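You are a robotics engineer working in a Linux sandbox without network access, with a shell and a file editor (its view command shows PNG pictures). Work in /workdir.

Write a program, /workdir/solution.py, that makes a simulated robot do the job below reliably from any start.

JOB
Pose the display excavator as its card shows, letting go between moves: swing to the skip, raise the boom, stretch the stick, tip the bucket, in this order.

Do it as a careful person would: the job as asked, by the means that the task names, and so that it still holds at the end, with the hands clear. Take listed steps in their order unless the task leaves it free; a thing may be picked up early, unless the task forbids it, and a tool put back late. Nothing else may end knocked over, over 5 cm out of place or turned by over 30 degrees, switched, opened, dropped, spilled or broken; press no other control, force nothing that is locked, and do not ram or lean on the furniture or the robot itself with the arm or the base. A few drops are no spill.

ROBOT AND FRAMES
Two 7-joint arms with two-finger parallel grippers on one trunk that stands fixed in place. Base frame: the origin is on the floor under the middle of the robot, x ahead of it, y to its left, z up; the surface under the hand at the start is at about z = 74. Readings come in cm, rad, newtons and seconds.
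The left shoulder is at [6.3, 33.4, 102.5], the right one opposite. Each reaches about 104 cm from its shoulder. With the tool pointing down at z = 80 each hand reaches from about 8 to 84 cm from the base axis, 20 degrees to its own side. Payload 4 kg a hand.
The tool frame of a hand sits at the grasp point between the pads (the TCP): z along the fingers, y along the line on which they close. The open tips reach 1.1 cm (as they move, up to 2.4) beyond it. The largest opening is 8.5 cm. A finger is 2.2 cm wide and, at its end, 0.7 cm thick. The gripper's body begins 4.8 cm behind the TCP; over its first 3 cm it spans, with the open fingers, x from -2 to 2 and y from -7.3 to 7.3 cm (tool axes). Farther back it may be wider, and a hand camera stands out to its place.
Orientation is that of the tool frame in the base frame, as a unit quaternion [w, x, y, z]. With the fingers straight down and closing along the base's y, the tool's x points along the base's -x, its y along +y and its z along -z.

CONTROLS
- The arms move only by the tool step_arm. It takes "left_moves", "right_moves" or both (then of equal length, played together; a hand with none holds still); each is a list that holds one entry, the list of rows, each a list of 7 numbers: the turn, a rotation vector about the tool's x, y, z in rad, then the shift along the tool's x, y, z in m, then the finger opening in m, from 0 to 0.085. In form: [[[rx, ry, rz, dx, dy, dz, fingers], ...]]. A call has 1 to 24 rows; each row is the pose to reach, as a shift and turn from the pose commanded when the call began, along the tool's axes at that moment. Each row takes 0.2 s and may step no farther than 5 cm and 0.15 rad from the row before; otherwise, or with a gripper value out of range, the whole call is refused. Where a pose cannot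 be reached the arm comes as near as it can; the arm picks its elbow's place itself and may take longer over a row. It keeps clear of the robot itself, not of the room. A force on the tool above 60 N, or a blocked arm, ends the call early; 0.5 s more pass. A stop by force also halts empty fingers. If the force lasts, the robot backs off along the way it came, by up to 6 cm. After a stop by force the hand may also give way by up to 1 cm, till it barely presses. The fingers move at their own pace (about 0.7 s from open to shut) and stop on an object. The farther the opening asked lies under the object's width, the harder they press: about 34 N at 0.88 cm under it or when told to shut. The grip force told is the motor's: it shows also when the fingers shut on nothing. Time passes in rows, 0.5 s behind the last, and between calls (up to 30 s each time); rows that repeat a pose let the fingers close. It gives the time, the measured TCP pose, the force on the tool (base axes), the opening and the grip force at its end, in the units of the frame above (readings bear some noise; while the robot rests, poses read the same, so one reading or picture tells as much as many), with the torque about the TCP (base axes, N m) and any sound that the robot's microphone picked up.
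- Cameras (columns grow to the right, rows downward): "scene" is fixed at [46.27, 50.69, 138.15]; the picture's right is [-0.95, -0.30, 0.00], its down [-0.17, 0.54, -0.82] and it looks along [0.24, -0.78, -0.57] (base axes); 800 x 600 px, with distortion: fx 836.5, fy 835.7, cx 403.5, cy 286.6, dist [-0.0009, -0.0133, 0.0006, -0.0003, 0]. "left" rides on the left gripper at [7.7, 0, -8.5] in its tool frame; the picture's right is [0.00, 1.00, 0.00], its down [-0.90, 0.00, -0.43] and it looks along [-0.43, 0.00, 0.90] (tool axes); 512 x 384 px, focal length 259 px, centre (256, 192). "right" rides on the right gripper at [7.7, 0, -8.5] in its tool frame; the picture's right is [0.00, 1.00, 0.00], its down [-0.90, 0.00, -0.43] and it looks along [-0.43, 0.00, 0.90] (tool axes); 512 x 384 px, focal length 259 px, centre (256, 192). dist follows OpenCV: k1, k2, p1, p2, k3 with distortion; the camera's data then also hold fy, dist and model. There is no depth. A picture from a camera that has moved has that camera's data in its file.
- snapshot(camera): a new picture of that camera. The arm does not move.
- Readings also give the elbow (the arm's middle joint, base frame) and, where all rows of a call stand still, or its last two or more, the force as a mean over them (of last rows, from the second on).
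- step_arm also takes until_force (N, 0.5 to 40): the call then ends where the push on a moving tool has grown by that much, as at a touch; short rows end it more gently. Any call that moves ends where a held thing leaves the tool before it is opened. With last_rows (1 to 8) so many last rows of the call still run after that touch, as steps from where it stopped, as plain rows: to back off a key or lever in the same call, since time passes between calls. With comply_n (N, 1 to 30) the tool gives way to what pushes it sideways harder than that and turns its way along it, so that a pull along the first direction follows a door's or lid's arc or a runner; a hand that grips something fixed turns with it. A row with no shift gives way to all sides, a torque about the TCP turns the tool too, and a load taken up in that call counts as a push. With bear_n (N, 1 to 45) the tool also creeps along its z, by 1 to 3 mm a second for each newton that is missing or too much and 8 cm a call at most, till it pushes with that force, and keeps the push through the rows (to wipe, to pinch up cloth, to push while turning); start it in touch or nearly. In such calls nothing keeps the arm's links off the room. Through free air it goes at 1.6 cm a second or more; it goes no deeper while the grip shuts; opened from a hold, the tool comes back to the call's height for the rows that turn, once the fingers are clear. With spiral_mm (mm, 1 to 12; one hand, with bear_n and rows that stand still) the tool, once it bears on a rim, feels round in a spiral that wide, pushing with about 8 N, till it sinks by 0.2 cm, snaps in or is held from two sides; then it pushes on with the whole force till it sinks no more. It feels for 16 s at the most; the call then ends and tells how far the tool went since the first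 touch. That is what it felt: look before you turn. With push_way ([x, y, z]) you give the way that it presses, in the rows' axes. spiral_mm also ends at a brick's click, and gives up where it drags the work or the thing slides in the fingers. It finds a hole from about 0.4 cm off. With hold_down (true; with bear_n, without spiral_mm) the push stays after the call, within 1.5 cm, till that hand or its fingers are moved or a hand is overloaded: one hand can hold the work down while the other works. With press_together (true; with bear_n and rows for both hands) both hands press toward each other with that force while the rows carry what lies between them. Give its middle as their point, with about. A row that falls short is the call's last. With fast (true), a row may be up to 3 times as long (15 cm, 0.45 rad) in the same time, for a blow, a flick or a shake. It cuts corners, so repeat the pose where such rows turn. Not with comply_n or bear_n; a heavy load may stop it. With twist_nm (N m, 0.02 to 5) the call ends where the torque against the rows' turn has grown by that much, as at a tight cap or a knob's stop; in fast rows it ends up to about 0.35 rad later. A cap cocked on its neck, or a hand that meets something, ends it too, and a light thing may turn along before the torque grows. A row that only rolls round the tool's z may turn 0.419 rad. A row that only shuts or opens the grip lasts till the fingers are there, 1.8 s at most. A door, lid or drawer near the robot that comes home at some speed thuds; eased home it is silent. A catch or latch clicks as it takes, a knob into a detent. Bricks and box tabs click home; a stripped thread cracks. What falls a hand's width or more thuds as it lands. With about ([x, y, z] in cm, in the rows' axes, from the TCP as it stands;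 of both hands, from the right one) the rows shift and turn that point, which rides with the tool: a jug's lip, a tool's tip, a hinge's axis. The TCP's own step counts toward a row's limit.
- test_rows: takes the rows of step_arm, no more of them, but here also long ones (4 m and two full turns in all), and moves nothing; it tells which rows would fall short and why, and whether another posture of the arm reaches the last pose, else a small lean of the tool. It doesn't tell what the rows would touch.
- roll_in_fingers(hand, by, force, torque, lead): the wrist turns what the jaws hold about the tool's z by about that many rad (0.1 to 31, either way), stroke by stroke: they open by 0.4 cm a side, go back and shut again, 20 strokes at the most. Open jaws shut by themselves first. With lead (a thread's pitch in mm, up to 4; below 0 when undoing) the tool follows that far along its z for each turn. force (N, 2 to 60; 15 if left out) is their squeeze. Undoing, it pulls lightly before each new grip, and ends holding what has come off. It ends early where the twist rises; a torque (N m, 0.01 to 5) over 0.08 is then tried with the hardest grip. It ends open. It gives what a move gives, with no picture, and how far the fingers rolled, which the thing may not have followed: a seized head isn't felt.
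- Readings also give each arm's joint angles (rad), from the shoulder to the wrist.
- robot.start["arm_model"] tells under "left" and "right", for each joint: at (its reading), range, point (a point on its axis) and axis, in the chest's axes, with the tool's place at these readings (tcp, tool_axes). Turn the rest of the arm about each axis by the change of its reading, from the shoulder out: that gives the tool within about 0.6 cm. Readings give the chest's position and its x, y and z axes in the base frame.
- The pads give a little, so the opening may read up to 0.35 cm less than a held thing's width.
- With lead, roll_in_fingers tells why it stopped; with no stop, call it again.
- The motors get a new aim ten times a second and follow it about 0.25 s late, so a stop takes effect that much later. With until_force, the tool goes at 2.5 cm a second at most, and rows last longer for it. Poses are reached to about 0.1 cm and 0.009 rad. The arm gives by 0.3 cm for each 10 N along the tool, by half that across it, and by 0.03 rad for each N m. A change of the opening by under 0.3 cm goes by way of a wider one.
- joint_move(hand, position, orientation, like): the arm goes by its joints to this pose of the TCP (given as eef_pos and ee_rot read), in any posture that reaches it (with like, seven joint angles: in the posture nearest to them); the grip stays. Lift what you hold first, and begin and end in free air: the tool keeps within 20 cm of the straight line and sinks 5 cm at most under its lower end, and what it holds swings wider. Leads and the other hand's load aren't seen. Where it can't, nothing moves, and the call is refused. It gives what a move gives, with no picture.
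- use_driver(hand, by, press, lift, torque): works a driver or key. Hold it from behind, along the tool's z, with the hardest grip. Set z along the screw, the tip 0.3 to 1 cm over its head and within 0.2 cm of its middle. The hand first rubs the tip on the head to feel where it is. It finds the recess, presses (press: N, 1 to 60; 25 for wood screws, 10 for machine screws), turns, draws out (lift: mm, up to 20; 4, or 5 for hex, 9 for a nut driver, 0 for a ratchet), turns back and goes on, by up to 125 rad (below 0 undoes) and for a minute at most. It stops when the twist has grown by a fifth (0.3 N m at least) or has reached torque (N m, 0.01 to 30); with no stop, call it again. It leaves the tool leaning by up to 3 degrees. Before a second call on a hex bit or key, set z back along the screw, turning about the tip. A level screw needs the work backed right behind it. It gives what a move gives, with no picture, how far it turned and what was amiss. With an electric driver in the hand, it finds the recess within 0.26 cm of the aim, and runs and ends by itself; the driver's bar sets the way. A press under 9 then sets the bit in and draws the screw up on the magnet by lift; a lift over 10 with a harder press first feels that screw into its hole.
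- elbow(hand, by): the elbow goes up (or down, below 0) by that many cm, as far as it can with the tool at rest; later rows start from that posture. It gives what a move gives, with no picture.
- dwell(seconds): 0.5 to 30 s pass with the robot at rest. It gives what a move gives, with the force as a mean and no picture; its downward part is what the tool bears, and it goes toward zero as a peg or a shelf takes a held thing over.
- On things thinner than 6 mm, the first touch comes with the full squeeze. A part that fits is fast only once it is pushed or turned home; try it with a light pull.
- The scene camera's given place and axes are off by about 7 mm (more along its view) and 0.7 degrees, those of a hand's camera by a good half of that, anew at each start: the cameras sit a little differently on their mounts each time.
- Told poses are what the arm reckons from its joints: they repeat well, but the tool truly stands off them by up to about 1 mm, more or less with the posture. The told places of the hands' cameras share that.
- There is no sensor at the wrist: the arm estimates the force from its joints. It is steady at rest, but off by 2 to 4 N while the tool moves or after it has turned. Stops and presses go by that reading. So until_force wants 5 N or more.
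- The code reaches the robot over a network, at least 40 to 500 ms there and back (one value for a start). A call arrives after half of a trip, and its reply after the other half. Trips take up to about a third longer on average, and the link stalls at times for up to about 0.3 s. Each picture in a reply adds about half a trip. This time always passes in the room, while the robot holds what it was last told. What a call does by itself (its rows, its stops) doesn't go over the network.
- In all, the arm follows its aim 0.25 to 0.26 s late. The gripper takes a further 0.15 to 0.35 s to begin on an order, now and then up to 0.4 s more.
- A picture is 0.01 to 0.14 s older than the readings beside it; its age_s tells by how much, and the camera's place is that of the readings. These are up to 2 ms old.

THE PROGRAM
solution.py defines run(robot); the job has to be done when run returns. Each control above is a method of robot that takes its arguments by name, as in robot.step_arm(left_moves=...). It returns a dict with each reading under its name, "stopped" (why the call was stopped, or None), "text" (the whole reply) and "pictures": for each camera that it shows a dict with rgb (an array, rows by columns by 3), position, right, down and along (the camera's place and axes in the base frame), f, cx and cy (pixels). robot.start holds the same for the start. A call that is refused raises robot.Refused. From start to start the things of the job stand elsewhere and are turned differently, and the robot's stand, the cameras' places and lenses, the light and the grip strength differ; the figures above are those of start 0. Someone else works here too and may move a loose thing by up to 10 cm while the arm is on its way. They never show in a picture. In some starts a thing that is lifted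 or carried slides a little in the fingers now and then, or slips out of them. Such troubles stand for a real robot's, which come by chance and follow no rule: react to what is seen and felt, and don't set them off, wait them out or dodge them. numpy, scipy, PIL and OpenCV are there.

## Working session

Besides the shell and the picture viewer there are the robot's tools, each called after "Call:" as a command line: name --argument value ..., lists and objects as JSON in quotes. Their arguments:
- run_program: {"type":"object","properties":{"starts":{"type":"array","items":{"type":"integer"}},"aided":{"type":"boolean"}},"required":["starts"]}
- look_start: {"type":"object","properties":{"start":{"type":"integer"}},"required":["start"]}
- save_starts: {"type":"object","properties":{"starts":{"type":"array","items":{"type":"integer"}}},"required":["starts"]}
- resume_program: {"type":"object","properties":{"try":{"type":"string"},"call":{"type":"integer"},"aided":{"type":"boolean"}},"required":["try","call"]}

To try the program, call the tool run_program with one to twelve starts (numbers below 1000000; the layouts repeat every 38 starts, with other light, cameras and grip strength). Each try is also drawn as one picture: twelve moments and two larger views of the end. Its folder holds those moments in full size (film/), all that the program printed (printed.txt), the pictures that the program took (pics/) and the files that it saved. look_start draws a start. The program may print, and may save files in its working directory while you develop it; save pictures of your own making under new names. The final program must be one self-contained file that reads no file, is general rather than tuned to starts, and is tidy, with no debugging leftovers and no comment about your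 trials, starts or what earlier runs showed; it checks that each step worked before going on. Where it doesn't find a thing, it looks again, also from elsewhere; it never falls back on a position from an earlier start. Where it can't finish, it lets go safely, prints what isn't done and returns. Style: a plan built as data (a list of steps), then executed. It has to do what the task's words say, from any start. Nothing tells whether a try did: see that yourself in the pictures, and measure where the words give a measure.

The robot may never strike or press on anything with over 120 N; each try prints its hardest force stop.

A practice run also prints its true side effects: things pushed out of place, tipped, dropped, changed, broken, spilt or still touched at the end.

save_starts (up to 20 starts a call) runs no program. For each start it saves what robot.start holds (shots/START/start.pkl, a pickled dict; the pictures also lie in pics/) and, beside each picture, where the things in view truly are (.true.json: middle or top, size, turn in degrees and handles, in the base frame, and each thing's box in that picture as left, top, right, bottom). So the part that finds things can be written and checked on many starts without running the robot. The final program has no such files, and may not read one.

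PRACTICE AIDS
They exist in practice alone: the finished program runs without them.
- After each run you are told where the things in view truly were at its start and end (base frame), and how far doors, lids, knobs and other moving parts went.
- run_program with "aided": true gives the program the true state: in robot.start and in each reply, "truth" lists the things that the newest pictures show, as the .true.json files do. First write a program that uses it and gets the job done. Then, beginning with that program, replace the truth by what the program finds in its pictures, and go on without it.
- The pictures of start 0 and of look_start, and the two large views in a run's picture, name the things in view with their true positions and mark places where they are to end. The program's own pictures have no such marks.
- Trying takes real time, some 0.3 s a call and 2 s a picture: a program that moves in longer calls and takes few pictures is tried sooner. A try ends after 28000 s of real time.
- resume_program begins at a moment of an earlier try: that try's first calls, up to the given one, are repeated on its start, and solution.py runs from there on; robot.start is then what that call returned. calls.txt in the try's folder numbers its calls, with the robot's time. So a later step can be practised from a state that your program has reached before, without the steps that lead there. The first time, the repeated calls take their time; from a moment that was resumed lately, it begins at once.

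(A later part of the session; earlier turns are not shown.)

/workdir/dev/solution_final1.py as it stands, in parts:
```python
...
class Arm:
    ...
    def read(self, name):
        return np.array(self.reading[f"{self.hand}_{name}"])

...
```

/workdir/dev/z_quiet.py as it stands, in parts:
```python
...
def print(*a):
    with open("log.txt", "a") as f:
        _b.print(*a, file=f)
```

Call:
run_program --starts '[28,29,30,31,32,33,34,35,36,37]'

```text
start 28: the program ran to its end; ended at 253 s after 90 calls; force stops 0; side effects: none; picture: runs/014_start28/film.png
truly, at the start (base frame, cm): model cab middle [56.5, 45.3, 81.8], turned to -0.0 degrees (shut -15.0, open 75.0); model boom ram rod middle [59.0, 37.0, 84.7], turned to 0.0 degrees (shut -120.0, open 120.0); model stick ram barrel middle [61.1, 30.8, 91.9], turned to -3.5 degrees (shut -120.0, open 120.0); model boom middle [60.1, 33.9, 87.6], turned to -0.0 degrees (shut 0.0, open 26.0); model boom ram barrel middle [58.9, 37.4, 83.9], turned to -0.0 degrees (shut -120.0, open 120.0); model stick ram rod middle [62.9, 25.7, 92.0], turned to 41.4 degrees (shut -120.0, open 120.0); yellow hose middle [34.2, 66.2, 74.3]; yellow hose end middle [24.0, 55.8, 74.6], turned -45.0 degrees; model stick middle [62.8, 26.0, 87.0], turned to -45.0 degrees (shut -45.0, open 40.0); blue hose middle [31.4, 69.0, 74.3]; model bucket ram barrel middle [63.2, 24.8, 85.2], turned to -2.7 degrees (shut -120.0, open 120.0); blue hose end middle [20.9, 58.8, 74.6], turned -45.0 degrees; model bucket middle [60.9, 31.5, 81.5], turned to 70.0 degrees (shut 0.0, open 70.0); white hose middle [28.1, 72.3, 74.3]; white hose end middle [17.9, 61.9, 74.6], turned -45.0 degrees; yellow hose end middle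 [44.6, 76.5, 74.6], turned -45.0 degrees
truly, at the end (base frame, cm): yellow hose end middle [24.0, 55.8, 74.6], turned -45.0 degrees; blue hose end middle [20.9, 58.8, 74.6], turned -45.0 degrees; white hose end middle [17.9, 61.9, 74.6], turned -45.0 degrees; yellow hose middle [34.2, 66.2, 74.3]; blue hose middle [31.4, 69.0, 74.3]; green hose end middle [14.8, 64.9, 74.6], turned -45.0 degrees; white hose middle [28.1, 72.3, 74.3]; model cab middle [54.7, 44.0, 81.8], turned to 48.6 degrees (shut -15.0, open 75.0); green hose middle [25.3, 75.1, 74.3]; model stick ram barrel middle [63.5, 40.0, 95.3], turned to -9.6 degrees (shut -120.0, open 120.0); model boom middle [62.4, 40.4, 90.2], turned to 26.0 degrees (shut 0.0, open 26.0); model boom ram rod middle [60.8, 41.1, 86.2], turned to -1.1 degrees (shut -120.0, open 120.0); model boom ram barrel middle [60.8, 41.1, 84.3], turned to 24.9 degrees (shut -120.0, open 120.0); yellow hose end middle [44.6, 76.5, 74.6], turned -45.0 degrees; blue hose end middle [41.6, 79.5, 74.6], turned -45.0 degrees
truly, parts that move: model cab turns from -15 (shut) to 75 (open) degrees: -0 at the start, -0.4 to 49.9 on the way, 48.6 at the end; model boom ram rod turns from -120 (shut) to 120 (open) degrees: 0 at the start, -1.1 to 0 on the way, -1.1 at the end; model stick ram barrel turns from -120 (shut) to 120 (open) degrees: -3.5 at the start, -9.6 to 0 on the way, -9.6 at the end; model boom turns from 0 (shut) to 26 (open) degrees: -0 at the start, -0 to 26 on the way, 26 at the end; model boom ram barrel turns from -120 (shut) to 120 (open) degrees: -0 at the start, -0 to 24.9 on the way, 24.9 at the end; model stick ram rod turns from -120 (shut) to 120 (open) degrees: 41.4 at the start, -49.6 to 41.4 on the way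, -49.6 at the end; model stick turns from -45 (shut) to 40 (open) degrees: -45 at the start, -45 to 40 on the way, 40 at the end; model bucket ram barrel turns from -120 (shut) to 120 (open) degrees: -2.7 at the start, -2.8 to 1 on the way, 0 at the end
Done: swing to the skip, at 48.4 of 50.0 degrees
Done: raise the boom, at 26.0 of 26.0 degrees
Done: stretch the stick, at 85.3 of 85.0 degrees
Done: tip the bucket, at 68.7 of 70.0 degrees

start 29: the program ran to its end; ended at 220 s after 87 calls; force stops 0; side effects: none; picture: runs/014_start29/film.png
truly, at the start (base frame, cm): model stick ram barrel middle [64.7, 27.2, 91.9], turned to -3.5 degrees (shut -120.0, open 120.0); model cab middle [60.1, 41.8, 81.8], turned to -0.0 degrees (shut -15.0, open 75.0); model boom middle [63.6, 30.4, 87.6], turned to -0.0 degrees (shut 0.0, open 26.0); model boom ram rod middle [62.5, 33.5, 84.7], turned to 0.0 degrees (shut -120.0, open 120.0); model boom ram barrel middle [62.4, 33.8, 83.9], turned to -0.0 degrees (shut -120.0, open 120.0); model stick ram rod middle [66.4, 22.1, 92.0], turned to 41.4 degrees (shut -120.0, open 120.0); model bucket middle [64.4, 27.9, 81.5], turned to 70.0 degrees (shut 0.0, open 70.0); model stick middle [66.3, 22.4, 87.0], turned to -45.0 degrees (shut -45.0, open 40.0); yellow hose end middle [27.5, 52.2, 74.6], turned -45.0 degrees; model bucket ram barrel middle [66.7, 21.3, 85.2], turned to -2.7 degrees (shut -120.0, open 120.0); yellow hose middle [37.7, 62.7, 74.3]; blue hose end middle [24.5, 55.3, 74.6], turned -45.0 degrees; blue hose middle [34.9, 65.5, 74.3]; white hose end middle [21.4, 58.3, 74.6], turned -45.0 degrees; white hose middle [31.6, 68.8, 74.3]; pose card middle [76.5, 57.4, 85.7],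 turned -41.0 degrees
truly, at the end (base frame, cm): yellow hose end middle [27.5, 52.2, 74.6], turned -45.0 degrees; blue hose end middle [24.5, 55.3, 74.6], turned -45.0 degrees; white hose end middle [21.4, 58.3, 74.6], turned -45.0 degrees; green hose end middle [18.4, 61.4, 74.6], turned -45.0 degrees; yellow hose middle [37.7, 62.7, 74.3]; blue hose middle [34.9, 65.5, 74.3]; white hose middle [31.6, 68.8, 74.3]; green hose middle [28.8, 71.6, 74.3]; model cab middle [58.2, 40.4, 81.8], turned to 50.6 degrees (shut -15.0, open 75.0); yellow hose end middle [48.2, 72.9, 74.6], turned -45.0 degrees; blue hose end middle [45.1, 76.0, 74.6], turned -45.0 degrees; white hose end middle [42.1, 79.0, 74.6], turned -45.0 degrees
truly, parts that move: model stick ram barrel turns from -120 (shut) to 120 (open) degrees: -3.5 at the start, -9.6 to 0 on the way, -9.6 at the end; model cab turns from -15 (shut) to 75 (open) degrees: -0 at the start, -0 to 51.3 on the way, 50.6 at the end; model boom turns from 0 (shut) to 26 (open) degrees: -0 at the start, -0 to 26 on the way, 26 at the end; model boom ram rod turns from -120 (shut) to 120 (open) degrees: 0 at the start, -1.1 to 0 on the way, -1.1 at the end; model boom ram barrel turns from -120 (shut) to 120 (open) degrees: -0 at the start, -0 to 24.9 on the way, 24.9 at the end; model stick ram rod turns from -120 (shut) to 120 (open) degrees: 41.4 at the start, -49.6 to 41.4 on the way, -49.6 at the end; model bucket turns from 0 (shut) to 70 (open) degrees: 70 at the start, -0 to 70 on the way, 0 at the end; model stick turns from -45 (shut) to 40 (open) degrees: -45 at the start, -45 to 40 on the way, 40 at the end
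Done: swing to the skip, at 50.4 of 50.0 degrees
Done: raise the boom, at 26.0 of 26.0 degrees
Done: stretch the stick, at 85.4 of 85.0 degrees
Done: tip the bucket, at 68.0 of 70.0 degrees

start 30: the program ran to its end; ended at 236 s after 90 calls; force stops 0; side effects: none; picture: runs/014_start30/film.png
truly, at the start (base frame, cm): model cab middle [56.5, 45.3, 81.8], turned to -0.0 degrees (shut -15.0, open 75.0); model boom ram rod middle [59.0, 37.0, 84.7], turned to 0.0 degrees (shut -120.0, open 120.0); model boom ram barrel middle [58.9, 37.4, 83.9], turned to -0.0 degrees (shut -120.0, open 120.0); model boom middle [60.1, 33.9, 87.6], turned to -0.0 degrees (shut 0.0, open 26.0); model stick ram barrel middle [61.1, 30.8, 91.9], turned to -3.5 degrees (shut -120.0, open 120.0); yellow hose middle [34.2, 66.2, 74.3]; model stick ram rod middle [62.9, 25.7, 92.0], turned to 41.4 degrees (shut -120.0, open 120.0); blue hose middle [31.4, 69.0, 74.3]; yellow hose end middle [44.6, 76.5, 74.6], turned -45.0 degrees; pose card middle [73.7, 62.4, 85.7], turned -42.0 degrees; model stick middle [62.8, 26.0, 87.0], turned to -45.0 degrees (shut -45.0, open 40.0); blue hose end middle [41.6, 79.5, 74.6], turned -45.0 degrees; model bucket ram barrel middle [63.2, 24.8, 85.2], turned to -2.7 degrees (shut -120.0, open 120.0); white hose middle [28.1, 72.3, 74.3]; model bucket middle [60.9, 31.5, 81.5], turned to 70.0 degrees (shut 0.0, open 70.0); white hose end middle [38.6, 82.5, 74.6], turned -45.0 degrees
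truly, at the end (base frame, cm): yellow hose middle [34.2, 66.2, 74.3]; blue hose middle [31.4, 69.0, 74.3]; white hose middle [28.1, 72.3, 74.3]; model cab middle [54.7, 44.0, 81.8], turned to 49.5 degrees (shut -15.0, open 75.0); green hose middle [25.3, 75.1, 74.3]; model stick ram barrel middle [63.6, 40.1, 95.3], turned to -9.6 degrees (shut -120.0, open 120.0); model boom middle [62.4, 40.5, 90.2], turned to 26.0 degrees (shut 0.0, open 26.0); model boom ram rod middle [60.8, 41.2, 86.2], turned to -1.1 degrees (shut -120.0, open 120.0); model boom ram barrel middle [60.8, 41.2, 84.3], turned to 24.9 degrees (shut -120.0, open 120.0); yellow hose end middle [44.6, 76.5, 74.6], turned -45.0 degrees; blue hose end middle [41.6, 79.5, 74.6], turned -45.0 degrees
truly, parts that move: model cab turns from -15 (shut) to 75 (open) degrees: -0 at the start, -0.1 to 50.2 on the way, 49.5 at the end; model boom ram rod turns from -120 (shut) to 120 (open) degrees: 0 at the start, -1.1 to 0 on the way, -1.1 at the end; model boom ram barrel turns from -120 (shut) to 120 (open) degrees: -0 at the start, -0 to 24.9 on the way, 24.9 at the end; model boom turns from 0 (shut) to 26 (open) degrees: -0 at the start, -0 to 26 on the way, 26 at the end; model stick ram barrel turns from -120 (shut) to 120 (open) degrees: -3.5 at the start, -9.6 to 0 on the way, -9.6 at the end; model stick ram rod turns from -120 (shut) to 120 (open) degrees: 41.4 at the start, -49.6 to 41.4 on the way, -49.6 at the end; model stick turns from -45 (shut) to 40 (open) degrees: -45 at the start, -45 to 40 on the way, 40 at the end; model bucket ram barrel turns from -120 (shut) to 120 (open) degrees: -2.7 at the start, -2.8 to 1 on the way, 0 at the end
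Done: swing to the skip, at 49.3 of 50.1 degrees
Done: raise the boom, at 26.0 of 26.0 degrees
Done: stretch the stick, at 85.4 of 85.0 degrees
Done: tip the bucket, at 68.2 of 70.0 degrees

start 31: the program ran to its end; ended at 217 s after 92 calls; force stops 0; side effects: none; picture: runs/014_start31/film.png
truly, at the start (base frame, cm): model stick ram rod middle [52.6, -21.3, 92.0], turned to 41.4 degrees (shut -120.0, open 120.0); model stick middle [52.8, -21.1, 87.0], turned to -45.0 degrees (shut -45.0, open 40.0); model bucket ram barrel middle [52.2, -22.2, 85.2], turned to -2.7 degrees (shut -120.0, open 120.0); model stick ram barrel middle [55.0, -16.5, 91.9], turned to -3.5 degrees (shut -120.0, open 120.0); model bucket ram rod middle [53.2, -20.2, 82.6], turned to 67.3 degrees (shut -120.0, open 120.0); model boom middle [56.5, -13.5, 87.6], turned to -0.0 degrees (shut 0.0, open 26.0); model bucket middle [55.3, -15.8, 81.5], turned to 70.0 degrees (shut 0.0, open 70.0); model boom ram rod middle [57.9, -10.5, 84.7], turned to 0.0 degrees (shut -120.0, open 120.0); model cab middle [62.0, -2.9, 81.8], turned to -0.0 degrees (shut -15.0, open 75.0); model boom ram barrel middle [58.1, -10.2, 83.9], turned to -0.0 degrees (shut -120.0, open 120.0); folded teal t-shirt middle [38.5, -61.5, 77.1], turned -89.0 degrees; folded teal t-shirt middle [39.3, -61.0, 75.0], turned -91.0 degrees; yellow hose end middle [46.4, 27.5, 74.6], turned -90.0 degrees; blue hose end middle [46.4, 31.8, 74.6], turned -90.0 degrees; red t-shirt middle [66.0, -64.0, 76.6], its own corners (two of the hem, then the upper outer ends) [[60.5, -66.3, 74.6], [63.1, -61.6, 74.2], [66.9, -67.3, 74.1], [65.8, -49.4, 74.7]], the middle of its top edge [70.0, -60.2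, 74.2], 20% lying open; yellow hose middle [61.0, 27.7, 74.3]
truly, at the end (base frame, cm): folded teal t-shirt middle [38.5, -61.5, 77.1], turned -89.0 degrees; folded teal t-shirt middle [39.3, -61.0, 75.0], turned -91.0 degrees; green hose end middle [46.4, 40.4, 74.6], turned -90.0 degrees; white hose end middle [46.4, 36.1, 74.6], turned -90.0 degrees
truly, parts that move: model stick ram rod turns from -120 (shut) to 120 (open) degrees: 41.4 at the start, -49.6 to 41.5 on the way, -49.6 at the end; model stick turns from -45 (shut) to 40 (open) degrees: -45 at the start, -45 to 40 on the way, 40 at the end; model bucket ram barrel turns from -120 (shut) to 120 (open) degrees: -2.7 at the start, -2.8 to 1 on the way, 0 at the end; model stick ram barrel turns from -120 (shut) to 120 (open) degrees: -3.5 at the start, -9.6 to 0.1 on the way, -9.6 at the end; model bucket ram rod turns from -120 (shut) to 120 (open) degrees: 67.3 at the start, -0 to 67.3 on the way, 0 at the end; model boom turns from 0 (shut) to 26 (open) degrees: -0 at the start, -0 to 26 on the way, 26 at the end; model bucket turns from 0 (shut) to 70 (open) degrees: 70 at the start, -0 to 70 on the way, 0 at the end; model boom ram rod turns from -120 (shut) to 120 (open) degrees: 0 at the start, -1.1 to 0 on the way, -1.1 at the end
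Done: swing to the skip, at 49.5 of 50.0 degrees
Done: raise the boom, at 26.1 of 26.0 degrees
Done: stretch the stick, at 85.0 of 85.0 degrees
Done: tip the bucket, at 68.9 of 70.0 degrees

start 32: the program ran to its end; ended at 212 s after 86 calls; force stops 0; side effects: none; picture: runs/014_start32/film.png
truly, at the start (base frame, cm): model stick ram rod middle [57.6, -31.3, 92.0], turned to 41.4 degrees (shut -120.0, open 120.0); model stick middle [57.8, -31.1, 87.0], turned to -45.0 degrees (shut -45.0, open 40.0); model stick ram barrel middle [60.0, -26.5, 91.9], turned to -3.5 degrees (shut -120.0, open 120.0); model bucket ram barrel middle [57.2, -32.2, 85.2], turned to -2.7 degrees (shut -120.0, open 120.0); model bucket ram rod middle [58.2, -30.2, 82.6], turned to 67.3 degrees (shut -120.0, open 120.0); yellow hose end middle [51.4, 17.5, 74.6], turned -90.0 degrees; model boom middle [61.5, -23.5, 87.6], turned to -0.0 degrees (shut 0.0, open 26.0); model boom ram rod middle [62.9, -20.5, 84.7], turned to 0.0 degrees (shut -120.0, open 120.0); model boom ram barrel middle [63.1, -20.2, 83.9], turned to -0.0 degrees (shut -120.0, open 120.0); blue hose end middle [51.4, 21.8, 74.6], turned -90.0 degrees; model cab middle [67.0, -12.9, 81.8], turned to -0.0 degrees (shut -15.0, open 75.0); model bucket middle [60.3, -25.8, 81.5], turned to 70.0 degrees (shut 0.0, open 70.0); white hose end middle [51.4, 26.1, 74.6], turned -90.0 degrees; folded teal t-shirt middle [43.5, -71.5, 77.1], turned -89.0 degrees; green hose end middle [51.4, 30.4, 74.6], turned -90.0 degrees; yellow hose middle [66.0, 17.7, 74.3]
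truly, at the end (base frame, cm): folded teal t-shirt middle [43.5, -71.5, 77.1], turned -89.0 degrees; folded teal t-shirt middle [44.3, -71.0, 75.0], turned -91.0 degrees
truly, parts that move: model stick ram rod turns from -120 (shut) to 120 (open) degrees: 41.4 at the start, -49.6 to 41.4 on the way, -49.6 at the end; model stick turns from -45 (shut) to 40 (open) degrees: -45 at the start, -45 to 40 on the way, 40 at the end; model stick ram barrel turns from -120 (shut) to 120 (open) degrees: -3.5 at the start, -9.6 to -0 on the way, -9.6 at the end; model bucket ram barrel turns from -120 (shut) to 120 (open) degrees: -2.7 at the start, -2.8 to 1 on the way, 0 at the end; model bucket ram rod turns from -120 (shut) to 120 (open) degrees: 67.3 at the start, -0 to 67.3 on the way, 0 at the end; model boom turns from 0 (shut) to 26 (open) degrees: -0 at the start, -0 to 26 on the way, 26 at the end; model boom ram rod turns from -120 (shut) to 120 (open) degrees: 0 at the start, -1.1 to 0 on the way, -1.1 at the end; model boom ram barrel turns from -120 (shut) to 120 (open) degrees: -0 at the start, -0 to 24.9 on the way, 24.9 at the end
Done: swing to the skip, at 49.7 of 50.0 degrees
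Done: raise the boom, at 26.0 of 26.0 degrees
Done: stretch the stick, at 85.3 of 85.0 degrees
Done: tip the bucket, at 68.0 of 70.0 degrees

start 33: the program ran to its end; ended at 253 s after 90 calls; force stops 0; side effects: none; picture: runs/014_start33/film.png
truly, at the start (base frame, cm): model stick ram rod middle [57.6, -16.3, 92.0], turned to 41.4 degrees (shut -120.0, open 120.0); model stick middle [57.8, -16.0, 87.0], turned to -45.0 degrees (shut -45.0, open 40.0); model bucket ram barrel middle [57.2, -17.1, 85.2], turned to -2.7 degrees (shut -120.0, open 120.0); model stick ram barrel middle [60.0, -11.4, 91.9], turned to -3.5 degrees (shut -120.0, open 120.0); model bucket ram rod middle [58.2, -15.2, 82.6], turned to 67.3 degrees (shut -120.0, open 120.0); model boom middle [61.5, -8.4, 87.6], turned to -0.0 degrees (shut 0.0, open 26.0); model bucket middle [60.3, -10.8, 81.5], turned to 70.0 degrees (shut 0.0, open 70.0); model boom ram rod middle [62.9, -5.5, 84.7], turned to 0.0 degrees (shut -120.0, open 120.0); model boom ram barrel middle [63.1, -5.2, 83.9], turned to -0.0 degrees (shut -120.0, open 120.0); model cab middle [67.0, 2.1, 81.8], turned to -0.0 degrees (shut -15.0, open 75.0); folded teal t-shirt middle [43.5, -56.5, 77.1], turned -89.0 degrees; folded teal t-shirt middle [44.4, -56.0, 75.0], turned -91.0 degrees; yellow hose end middle [51.4, 32.5, 74.6], turned -90.0 degrees; blue hose end middle [51.4, 36.8, 74.6], turned -90.0 degrees
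truly, at the end (base frame, cm): folded teal t-shirt middle [43.5, -56.5, 77.1], turned -89.0 degrees; folded teal t-shirt middle [44.4, -56.0, 75.0], turned -91.0 degrees
truly, parts that move: model stick ram rod turns from -120 (shut) to 120 (open) degrees: 41.4 at the start, -49.6 to 41.5 on the way, -49.6 at the end; model stick turns from -45 (shut) to 40 (open) degrees: -45 at the start, -45 to 40 on the way, 40 at the end; model bucket ram barrel turns from -120 (shut) to 120 (open) degrees: -2.7 at the start, -2.8 to 1 on the way, 0 at the end; model stick ram barrel turns from -120 (shut) to 120 (open) degrees: -3.5 at the start, -9.6 to 0 on the way, -9.6 at the end; model bucket ram rod turns from -120 (shut) to 120 (open) degrees: 67.3 at the start, -0 to 67.3 on the way, 0 at the end; model boom turns from 0 (shut) to 26 (open) degrees: -0 at the start, -0 to 26 on the way, 26 at the end; model bucket turns from 0 (shut) to 70 (open) degrees: 70 at the start, -0 to 70 on the way, 0 at the end; model boom ram rod turns from -120 (shut) to 120 (open) degrees: 0 at the start, -1.1 to 0 on the way, -1.1 at the end
Done: swing to the skip, at 49.6 of 50.0 degrees
Done: raise the boom, at 26.1 of 26.0 degrees
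Done: stretch the stick, at 85.1 of 85.0 degrees
Done: tip the bucket, at 68.6 of 70.0 degrees

start 34: the program ran to its end; ended at 263 s after 91 calls; force stops 0; side effects: none; picture: runs/014_start34/film.png
truly, at the start (base frame, cm): model stick ram rod middle [57.6, -16.3, 92.0], turned to 41.4 degrees (shut -120.0, open 120.0); model stick middle [57.8, -16.0, 87.0], turned to -45.0 degrees (shut -45.0, open 40.0); model stick ram barrel middle [60.0, -11.4, 91.9], turned to -3.5 degrees (shut -120.0, open 120.0); model bucket ram barrel middle [57.2, -17.1, 85.2], turned to -2.7 degrees (shut -120.0, open 120.0); model bucket ram rod middle [58.2, -15.2, 82.6], turned to 67.3 degrees (shut -120.0, open 120.0); model boom middle [61.5, -8.4, 87.6], turned to -0.0 degrees (shut 0.0, open 26.0); model boom ram rod middle [62.9, -5.5, 84.7], turned to 0.0 degrees (shut -120.0, open 120.0); model bucket middle [60.3, -10.8, 81.5], turned to 70.0 degrees (shut 0.0, open 70.0); model boom ram barrel middle [63.1, -5.2, 83.9], turned to -0.0 degrees (shut -120.0, open 120.0); model cab middle [67.0, 2.1, 81.8], turned to -0.0 degrees (shut -15.0, open 75.0); yellow hose end middle [51.4, 32.5, 74.6], turned -90.0 degrees; blue hose end middle [51.4, 36.8, 74.6], turned -90.0 degrees; folded teal t-shirt middle [43.5, -56.5, 77.1], turned -89.0 degrees; white hose end middle [51.4, 41.1, 74.6], turned -90.0 degrees; folded teal t-shirt middle [44.4, -56.0, 75.0], turned -91.0 degrees; yellow hose middle [66.0, 32.7, 74.3]
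truly, at the end (base frame, cm): folded teal t-shirt middle [43.5, -56.5, 77.1], turned -89.0 degrees; folded teal t-shirt middle [44.4, -56.0, 75.0], turned -91.0 degrees; green hose end middle [51.4, 45.4, 74.6], turned -90.0 degrees; white hose end middle [51.4, 41.1, 74.6], turned -90.0 degrees
truly, parts that move: model stick ram rod turns from -120 (shut) to 120 (open) degrees: 41.4 at the start, -49.6 to 41.5 on the way, -49.6 at the end; model stick turns from -45 (shut) to 40 (open) degrees: -45 at the start, -45 to 40 on the way, 40 at the end; model stick ram barrel turns from -120 (shut) to 120 (open) degrees: -3.5 at the start, -9.6 to 0.1 on the way, -9.6 at the end; model bucket ram barrel turns from -120 (shut) to 120 (open) degrees: -2.7 at the start, -2.8 to 1 on the way, 0 at the end; model bucket ram rod turns from -120 (shut) to 120 (open) degrees: 67.3 at the start, -0 to 67.3 on the way, 0 at the end; model boom turns from 0 (shut) to 26 (open) degrees: -0 at the start, -0 to 26 on the way, 26 at the end; model boom ram rod turns from -120 (shut) to 120 (open) degrees: 0 at the start, -1.1 to 0 on the way, -1.1 at the end; model bucket turns from 0 (shut) to 70 (open) degrees: 70 at the start, -0 to 70 on the way, 0 at the end
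Done: swing to the skip, at 49.3 of 50.0 degrees
Done: raise the boom, at 25.9 of 26.0 degrees
Done: stretch the stick, at 85.5 of 85.0 degrees
Done: tip the bucket, at 67.9 of 70.0 degrees

start 35: the program ran to its end; ended at 243 s after 87 calls; force stops 0; side effects: none; picture: runs/014_start35/film.png
truly, at the start (base frame, cm): model stick ram rod middle [57.6, -31.3, 92.0], turned to 41.4 degrees (shut -120.0, open 120.0); model stick middle [57.8, -31.0, 87.0], turned to -45.0 degrees (shut -45.0, open 40.0); model bucket ram barrel middle [57.2, -32.1, 85.2], turned to -2.7 degrees (shut -120.0, open 120.0); model stick ram barrel middle [60.0, -26.4, 91.9], turned to -3.5 degrees (shut -120.0, open 120.0); yellow hose end middle [51.4, 17.5, 74.6], turned -90.0 degrees; model boom middle [61.5, -23.4, 87.6], turned to -0.0 degrees (shut 0.0, open 26.0); blue hose end middle [51.4, 21.8, 74.6], turned -90.0 degrees; model bucket middle [60.3, -25.8, 81.5], turned to 70.0 degrees (shut 0.0, open 70.0); model cab middle [67.0, -12.9, 81.8], turned to -0.0 degrees (shut -15.0, open 75.0); folded teal t-shirt middle [43.5, -71.5, 77.1], turned -89.0 degrees; white hose end middle [51.4, 26.1, 74.6], turned -90.0 degrees; model boom ram rod middle [62.9, -20.5, 84.7], turned to 0.0 degrees (shut -120.0, open 120.0); folded teal t-shirt middle [44.4, -71.0, 75.0], turned -91.0 degrees; model boom ram barrel middle [63.1, -20.2, 83.9], turned to -0.0 degrees (shut -120.0, open 120.0); yellow hose middle [66.0, 17.7, 74.3]; green hose end middle [51.4, 30.4, 74.6], turned -90.0 degrees
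truly, at the end (base frame, cm): folded teal t-shirt middle [43.5, -71.5, 77.1], turned -89.0 degrees; folded teal t-shirt middle [44.4, -71.0, 75.0], turned -91.0 degrees
truly, parts that move: model stick ram rod turns from -120 (shut) to 120 (open) degrees: 41.4 at the start, -49.6 to 41.4 on the way, -49.6 at the end; model stick turns from -45 (shut) to 40 (open) degrees: -45 at the start, -45 to 40 on the way, 40 at the end; model bucket ram barrel turns from -120 (shut) to 120 (open) degrees: -2.7 at the start, -2.8 to 1 on the way, 0 at the end; model stick ram barrel turns from -120 (shut) to 120 (open) degrees: -3.5 at the start, -9.6 to 0.1 on the way, -9.6 at the end; model boom turns from 0 (shut) to 26 (open) degrees: -0 at the start, -0 to 26 on the way, 26 at the end; model bucket turns from 0 (shut) to 70 (open) degrees: 70 at the start, -0 to 70 on the way, 0 at the end; model cab turns from -15 (shut) to 75 (open) degrees: -0 at the start, -0.1 to 50.6 on the way, 50.5 at the end; model boom ram rod turns from -120 (shut) to 120 (open) degrees: 0 at the start, -1.1 to 0 on the way, -1.1 at the end
Done: swing to the skip, at 50.4 of 50.0 degrees
Done: raise the boom, at 26.0 of 26.0 degrees
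Done: stretch the stick, at 85.2 of 85.0 degrees
Done: tip the bucket, at 68.5 of 70.0 degrees

start 36: the program ran to its end; ended at 229 s after 93 calls; force stops 0; side effects: none; picture: runs/014_start36/film.png
truly, at the start (base frame, cm): model stick ram rod middle [52.6, -21.3, 92.0], turned to 41.4 degrees (shut -120.0, open 120.0); model stick middle [52.8, -21.1, 87.0], turned to -45.0 degrees (shut -45.0, open 40.0); model stick ram barrel middle [55.0, -16.5, 91.9], turned to -3.5 degrees (shut -120.0, open 120.0); model bucket ram barrel middle [52.2, -22.2, 85.2], turned to -2.7 degrees (shut -120.0, open 120.0); model bucket ram rod middle [53.2, -20.2, 82.6], turned to 67.3 degrees (shut -120.0, open 120.0); model boom middle [56.5, -13.5, 87.6], turned to -0.0 degrees (shut 0.0, open 26.0); model bucket middle [55.3, -15.8, 81.5], turned to 70.0 degrees (shut 0.0, open 70.0); model boom ram rod middle [57.9, -10.5, 84.7], turned to 0.0 degrees (shut -120.0, open 120.0); model boom ram barrel middle [58.1, -10.2, 83.9], turned to -0.0 degrees (shut -120.0, open 120.0); model cab middle [62.0, -2.9, 81.8], turned to -0.0 degrees (shut -15.0, open 75.0); folded teal t-shirt middle [38.5, -61.5, 77.1], turned -89.0 degrees; yellow hose end middle [46.4, 27.5, 74.6], turned -90.0 degrees; folded teal t-shirt middle [39.3, -61.0, 75.0], turned -91.0 degrees; red t-shirt middle [66.0, -64.0, 76.6], its own corners (two of the hem, then the upper outer ends) [[60.5, -66.3, 74.6], [63.1, -61.6, 74.2], [66.9, -67.3, 74.1], [65.8, -49.4, 74.7]], the middle of its top edge [70.0, -60.2, 74.2], 20% lying open; blue hose end middle [46.4, 31.8, 74.6], turned -90.0 degrees
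truly, at the end (base frame, cm): folded teal t-shirt middle [38.5, -61.5, 77.1], turned -89.0 degrees; folded teal t-shirt middle [39.3, -61.0, 75.0], turned -91.0 degrees
truly, parts that move: model stick ram rod turns from -120 (shut) to 120 (open) degrees: 41.4 at the start, -49.6 to 41.4 on the way, -49.6 at the end; model stick turns from -45 (shut) to 40 (open) degrees: -45 at the start, -45 to 40 on the way, 40 at the end; model stick ram barrel turns from -120 (shut) to 120 (open) degrees: -3.5 at the start, -9.6 to 0.1 on the way, -9.6 at the end; model bucket ram barrel turns from -120 (shut) to 120 (open) degrees: -2.7 at the start, -2.8 to 1 on the way, 0 at the end; model bucket ram rod turns from -120 (shut) to 120 (open) degrees: 67.3 at the start, -0 to 67.3 on the way, 0 at the end; model boom turns from 0 (shut) to 26 (open) degrees: -0 at the start, -0 to 26 on the way, 26 at the end; model bucket turns from 0 (shut) to 70 (open) degrees: 70 at the start, -0 to 70 on the way, 0 at the end; model boom ram rod turns from -120 (shut) to 120 (open) degrees: 0 at the start, -1.1 to 0 on the way, -1.1 at the end
Done: swing to the skip, at 50.8 of 50.0 degrees
Done: raise the boom, at 25.9 of 26.0 degrees
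Done: stretch the stick, at 85.3 of 85.0 degrees
Done: tip the bucket, at 68.7 of 70.0 degrees

start 37: the program ran to its end; ended at 228 s after 94 calls; force stops 0; side effects: none; picture: runs/014_start37/film.png
truly, at the start (base frame, cm): model stick ram rod middle [47.6, -26.3, 92.0], turned to 41.4 degrees (shut -120.0, open 120.0); model stick ram barrel middle [50.0, -21.5, 91.9], turned to -3.5 degrees (shut -120.0, open 120.0); model stick middle [47.8, -26.1, 87.0], turned to -45.0 degrees (shut -45.0, open 40.0); model bucket ram barrel middle [47.2, -27.2, 85.2], turned to -2.7 degrees (shut -120.0, open 120.0); model bucket ram rod middle [48.2, -25.2, 82.6], turned to 67.3 degrees (shut -120.0, open 120.0); model cab middle [57.0, -7.9, 81.8], turned to -0.0 degrees (shut -15.0, open 75.0); model boom middle [51.5, -18.5, 87.6], turned to -0.0 degrees (shut 0.0, open 26.0); model boom ram rod middle [52.9, -15.5, 84.7], turned to 0.0 degrees (shut -120.0, open 120.0); model boom ram barrel middle [53.1, -15.2, 83.9], turned to -0.0 degrees (shut -120.0, open 120.0); model bucket middle [50.3, -20.8, 81.5], turned to 70.0 degrees (shut 0.0, open 70.0); yellow hose end middle [41.4, 22.5, 74.6], turned -90.0 degrees; yellow hose middle [56.0, 22.7, 74.3]; blue hose end middle [41.4, 26.8, 74.6], turned -90.0 degrees; blue hose middle [56.0, 26.6, 74.3]; white hose end middle [41.4, 31.1, 74.6], turned -90.0 degrees; white hose middle [56.0, 31.3, 74.3]
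truly, at the end (base frame, cm): folded teal t-shirt middle [33.5, -66.5, 77.1], turned -89.0 degrees; folded teal t-shirt middle [34.3, -66.0, 75.0], turned -91.0 degrees; green hose end middle [41.4, 35.4, 74.6], turned -90.0 degrees; white hose end middle [41.4, 31.1, 74.6], turned -90.0 degrees
truly, parts that move: model stick ram rod turns from -120 (shut) to 120 (open) degrees: 41.4 at the start, -49.6 to 41.4 on the way, -49.6 at the end; model stick ram barrel turns from -120 (shut) to 120 (open) degrees: -3.5 at the start, -9.6 to 0.1 on the way, -9.6 at the end; model stick turns from -45 (shut) to 40 (open) degrees: -45 at the start, -45 to 40 on the way, 40 at the end; model bucket ram barrel turns from -120 (shut) to 120 (open) degrees: -2.7 at the start, -2.8 to 1 on the way, 0 at the end; model bucket ram rod turns from -120 (shut) to 120 (open) degrees: 67.3 at the start, -0 to 67.3 on the way, 0 at the end; model cab turns from -15 (shut) to 75 (open) degrees: -0 at the start, -0.3 to 50.6 on the way, 50.6 at the end; model boom turns from 0 (shut) to 26 (open) degrees: -0 at the start, -0 to 26 on the way, 26 at the end; model boom ram rod turns from -120 (shut) to 120 (open) degrees: 0 at the start, -1.1 to 0 on the way, -1.1 at the end
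Done: swing to the skip, at 50.5 of 50.0 degrees
Done: raise the boom, at 26.0 of 26.0 degrees
Done: stretch the stick, at 85.2 of 85.0 degrees
Done: tip the bucket, at 68.9 of 70.0 degrees
```

```bash
cd /workdir; python - <<'E'
from PIL import Image, ImageDraw
import glob
ends=Image.new('RGB',(4*480,3*360)); looks=Image.new('RGB',(4*480,3*360))
for k,n in enumerate(range(28,38)):
    d=f'runs/014_start{n}'
    im=Image.open(d+'/film.png').convert('RGB').crop((53,600,586,1000)).resize((480,360)); ImageDraw.Draw(im).text((5,5),str(n),fill='red',font_size=26); ends.paste(im,(k%4*480,k//4*360))
    p=sorted(glob.glob(d+'/pics/*.png'))[-1]
    im=Image.open(p).convert('RGB').resize((480,360)); ImageDraw.Draw(im).text((5,5),str(n),fill='red',font_size=26); looks.paste(im,(k%4*480,k//4*360))
    print(n,len(glob.glob(d+'/pics/*.png'))-3,'pictures', open(d+'/calls.txt').read().count('step_arm'),'step_arm calls')
ends.save('dev/final_ends.png'); looks.save('dev/final_looks.png')
E
md5sum solution.py dev/solution_final1.py
```

```text
28 7 pictures 36 step_arm calls
29 7 pictures 35 step_arm calls
30 7 pictures 36 step_arm calls
31 7 pictures 35 step_arm calls
32 7 pictures 35 step_arm calls
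33 7 pictures 36 step_arm calls
34 7 pictures 35 step_arm calls
35 7 pictures 35 step_arm calls
36 7 pictures 35 step_arm calls
37 7 pictures 35 step_arm calls
90d63dcfc63c73cac7027f95a8223752  solution.py
90d63dcfc63c73cac7027f95a8223752  dev/solution_final1.py
```

View /workdir/dev/final_ends.png

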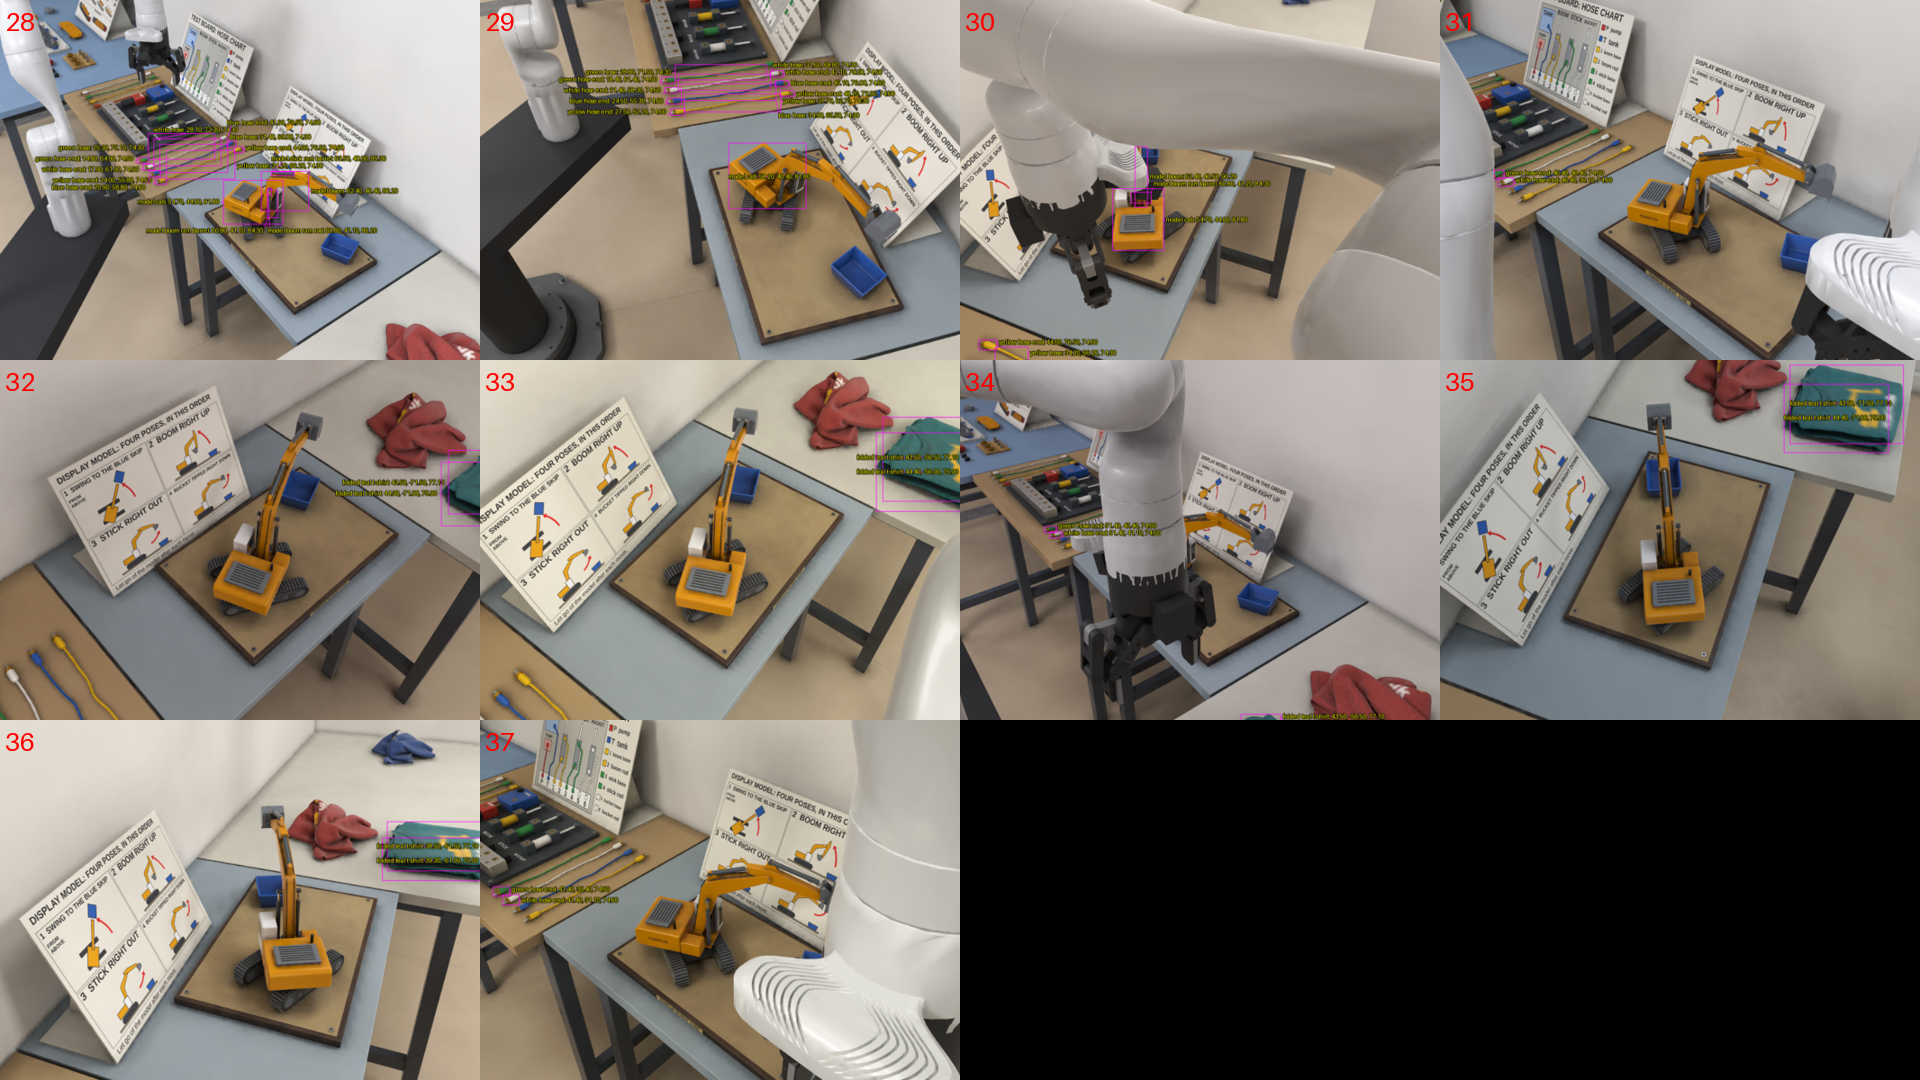

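View /workdir/dev/final_looks.png

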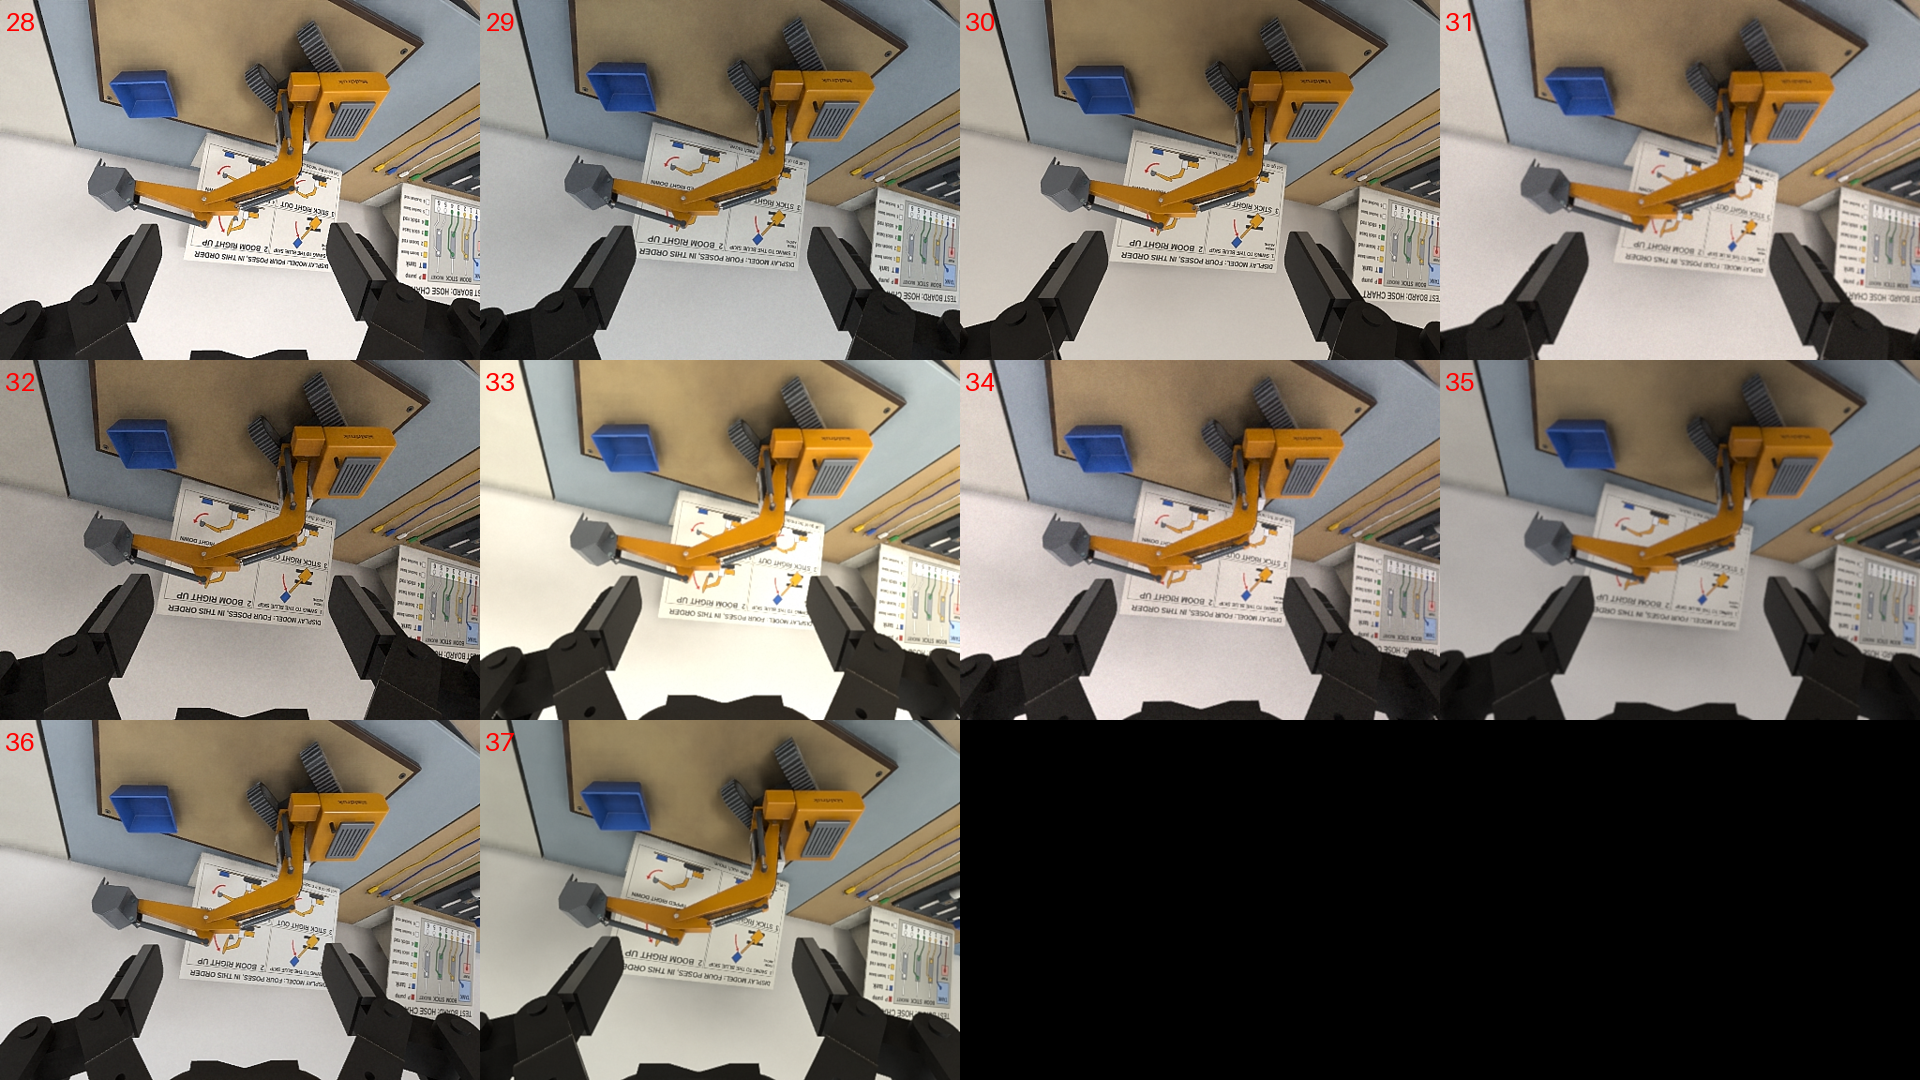

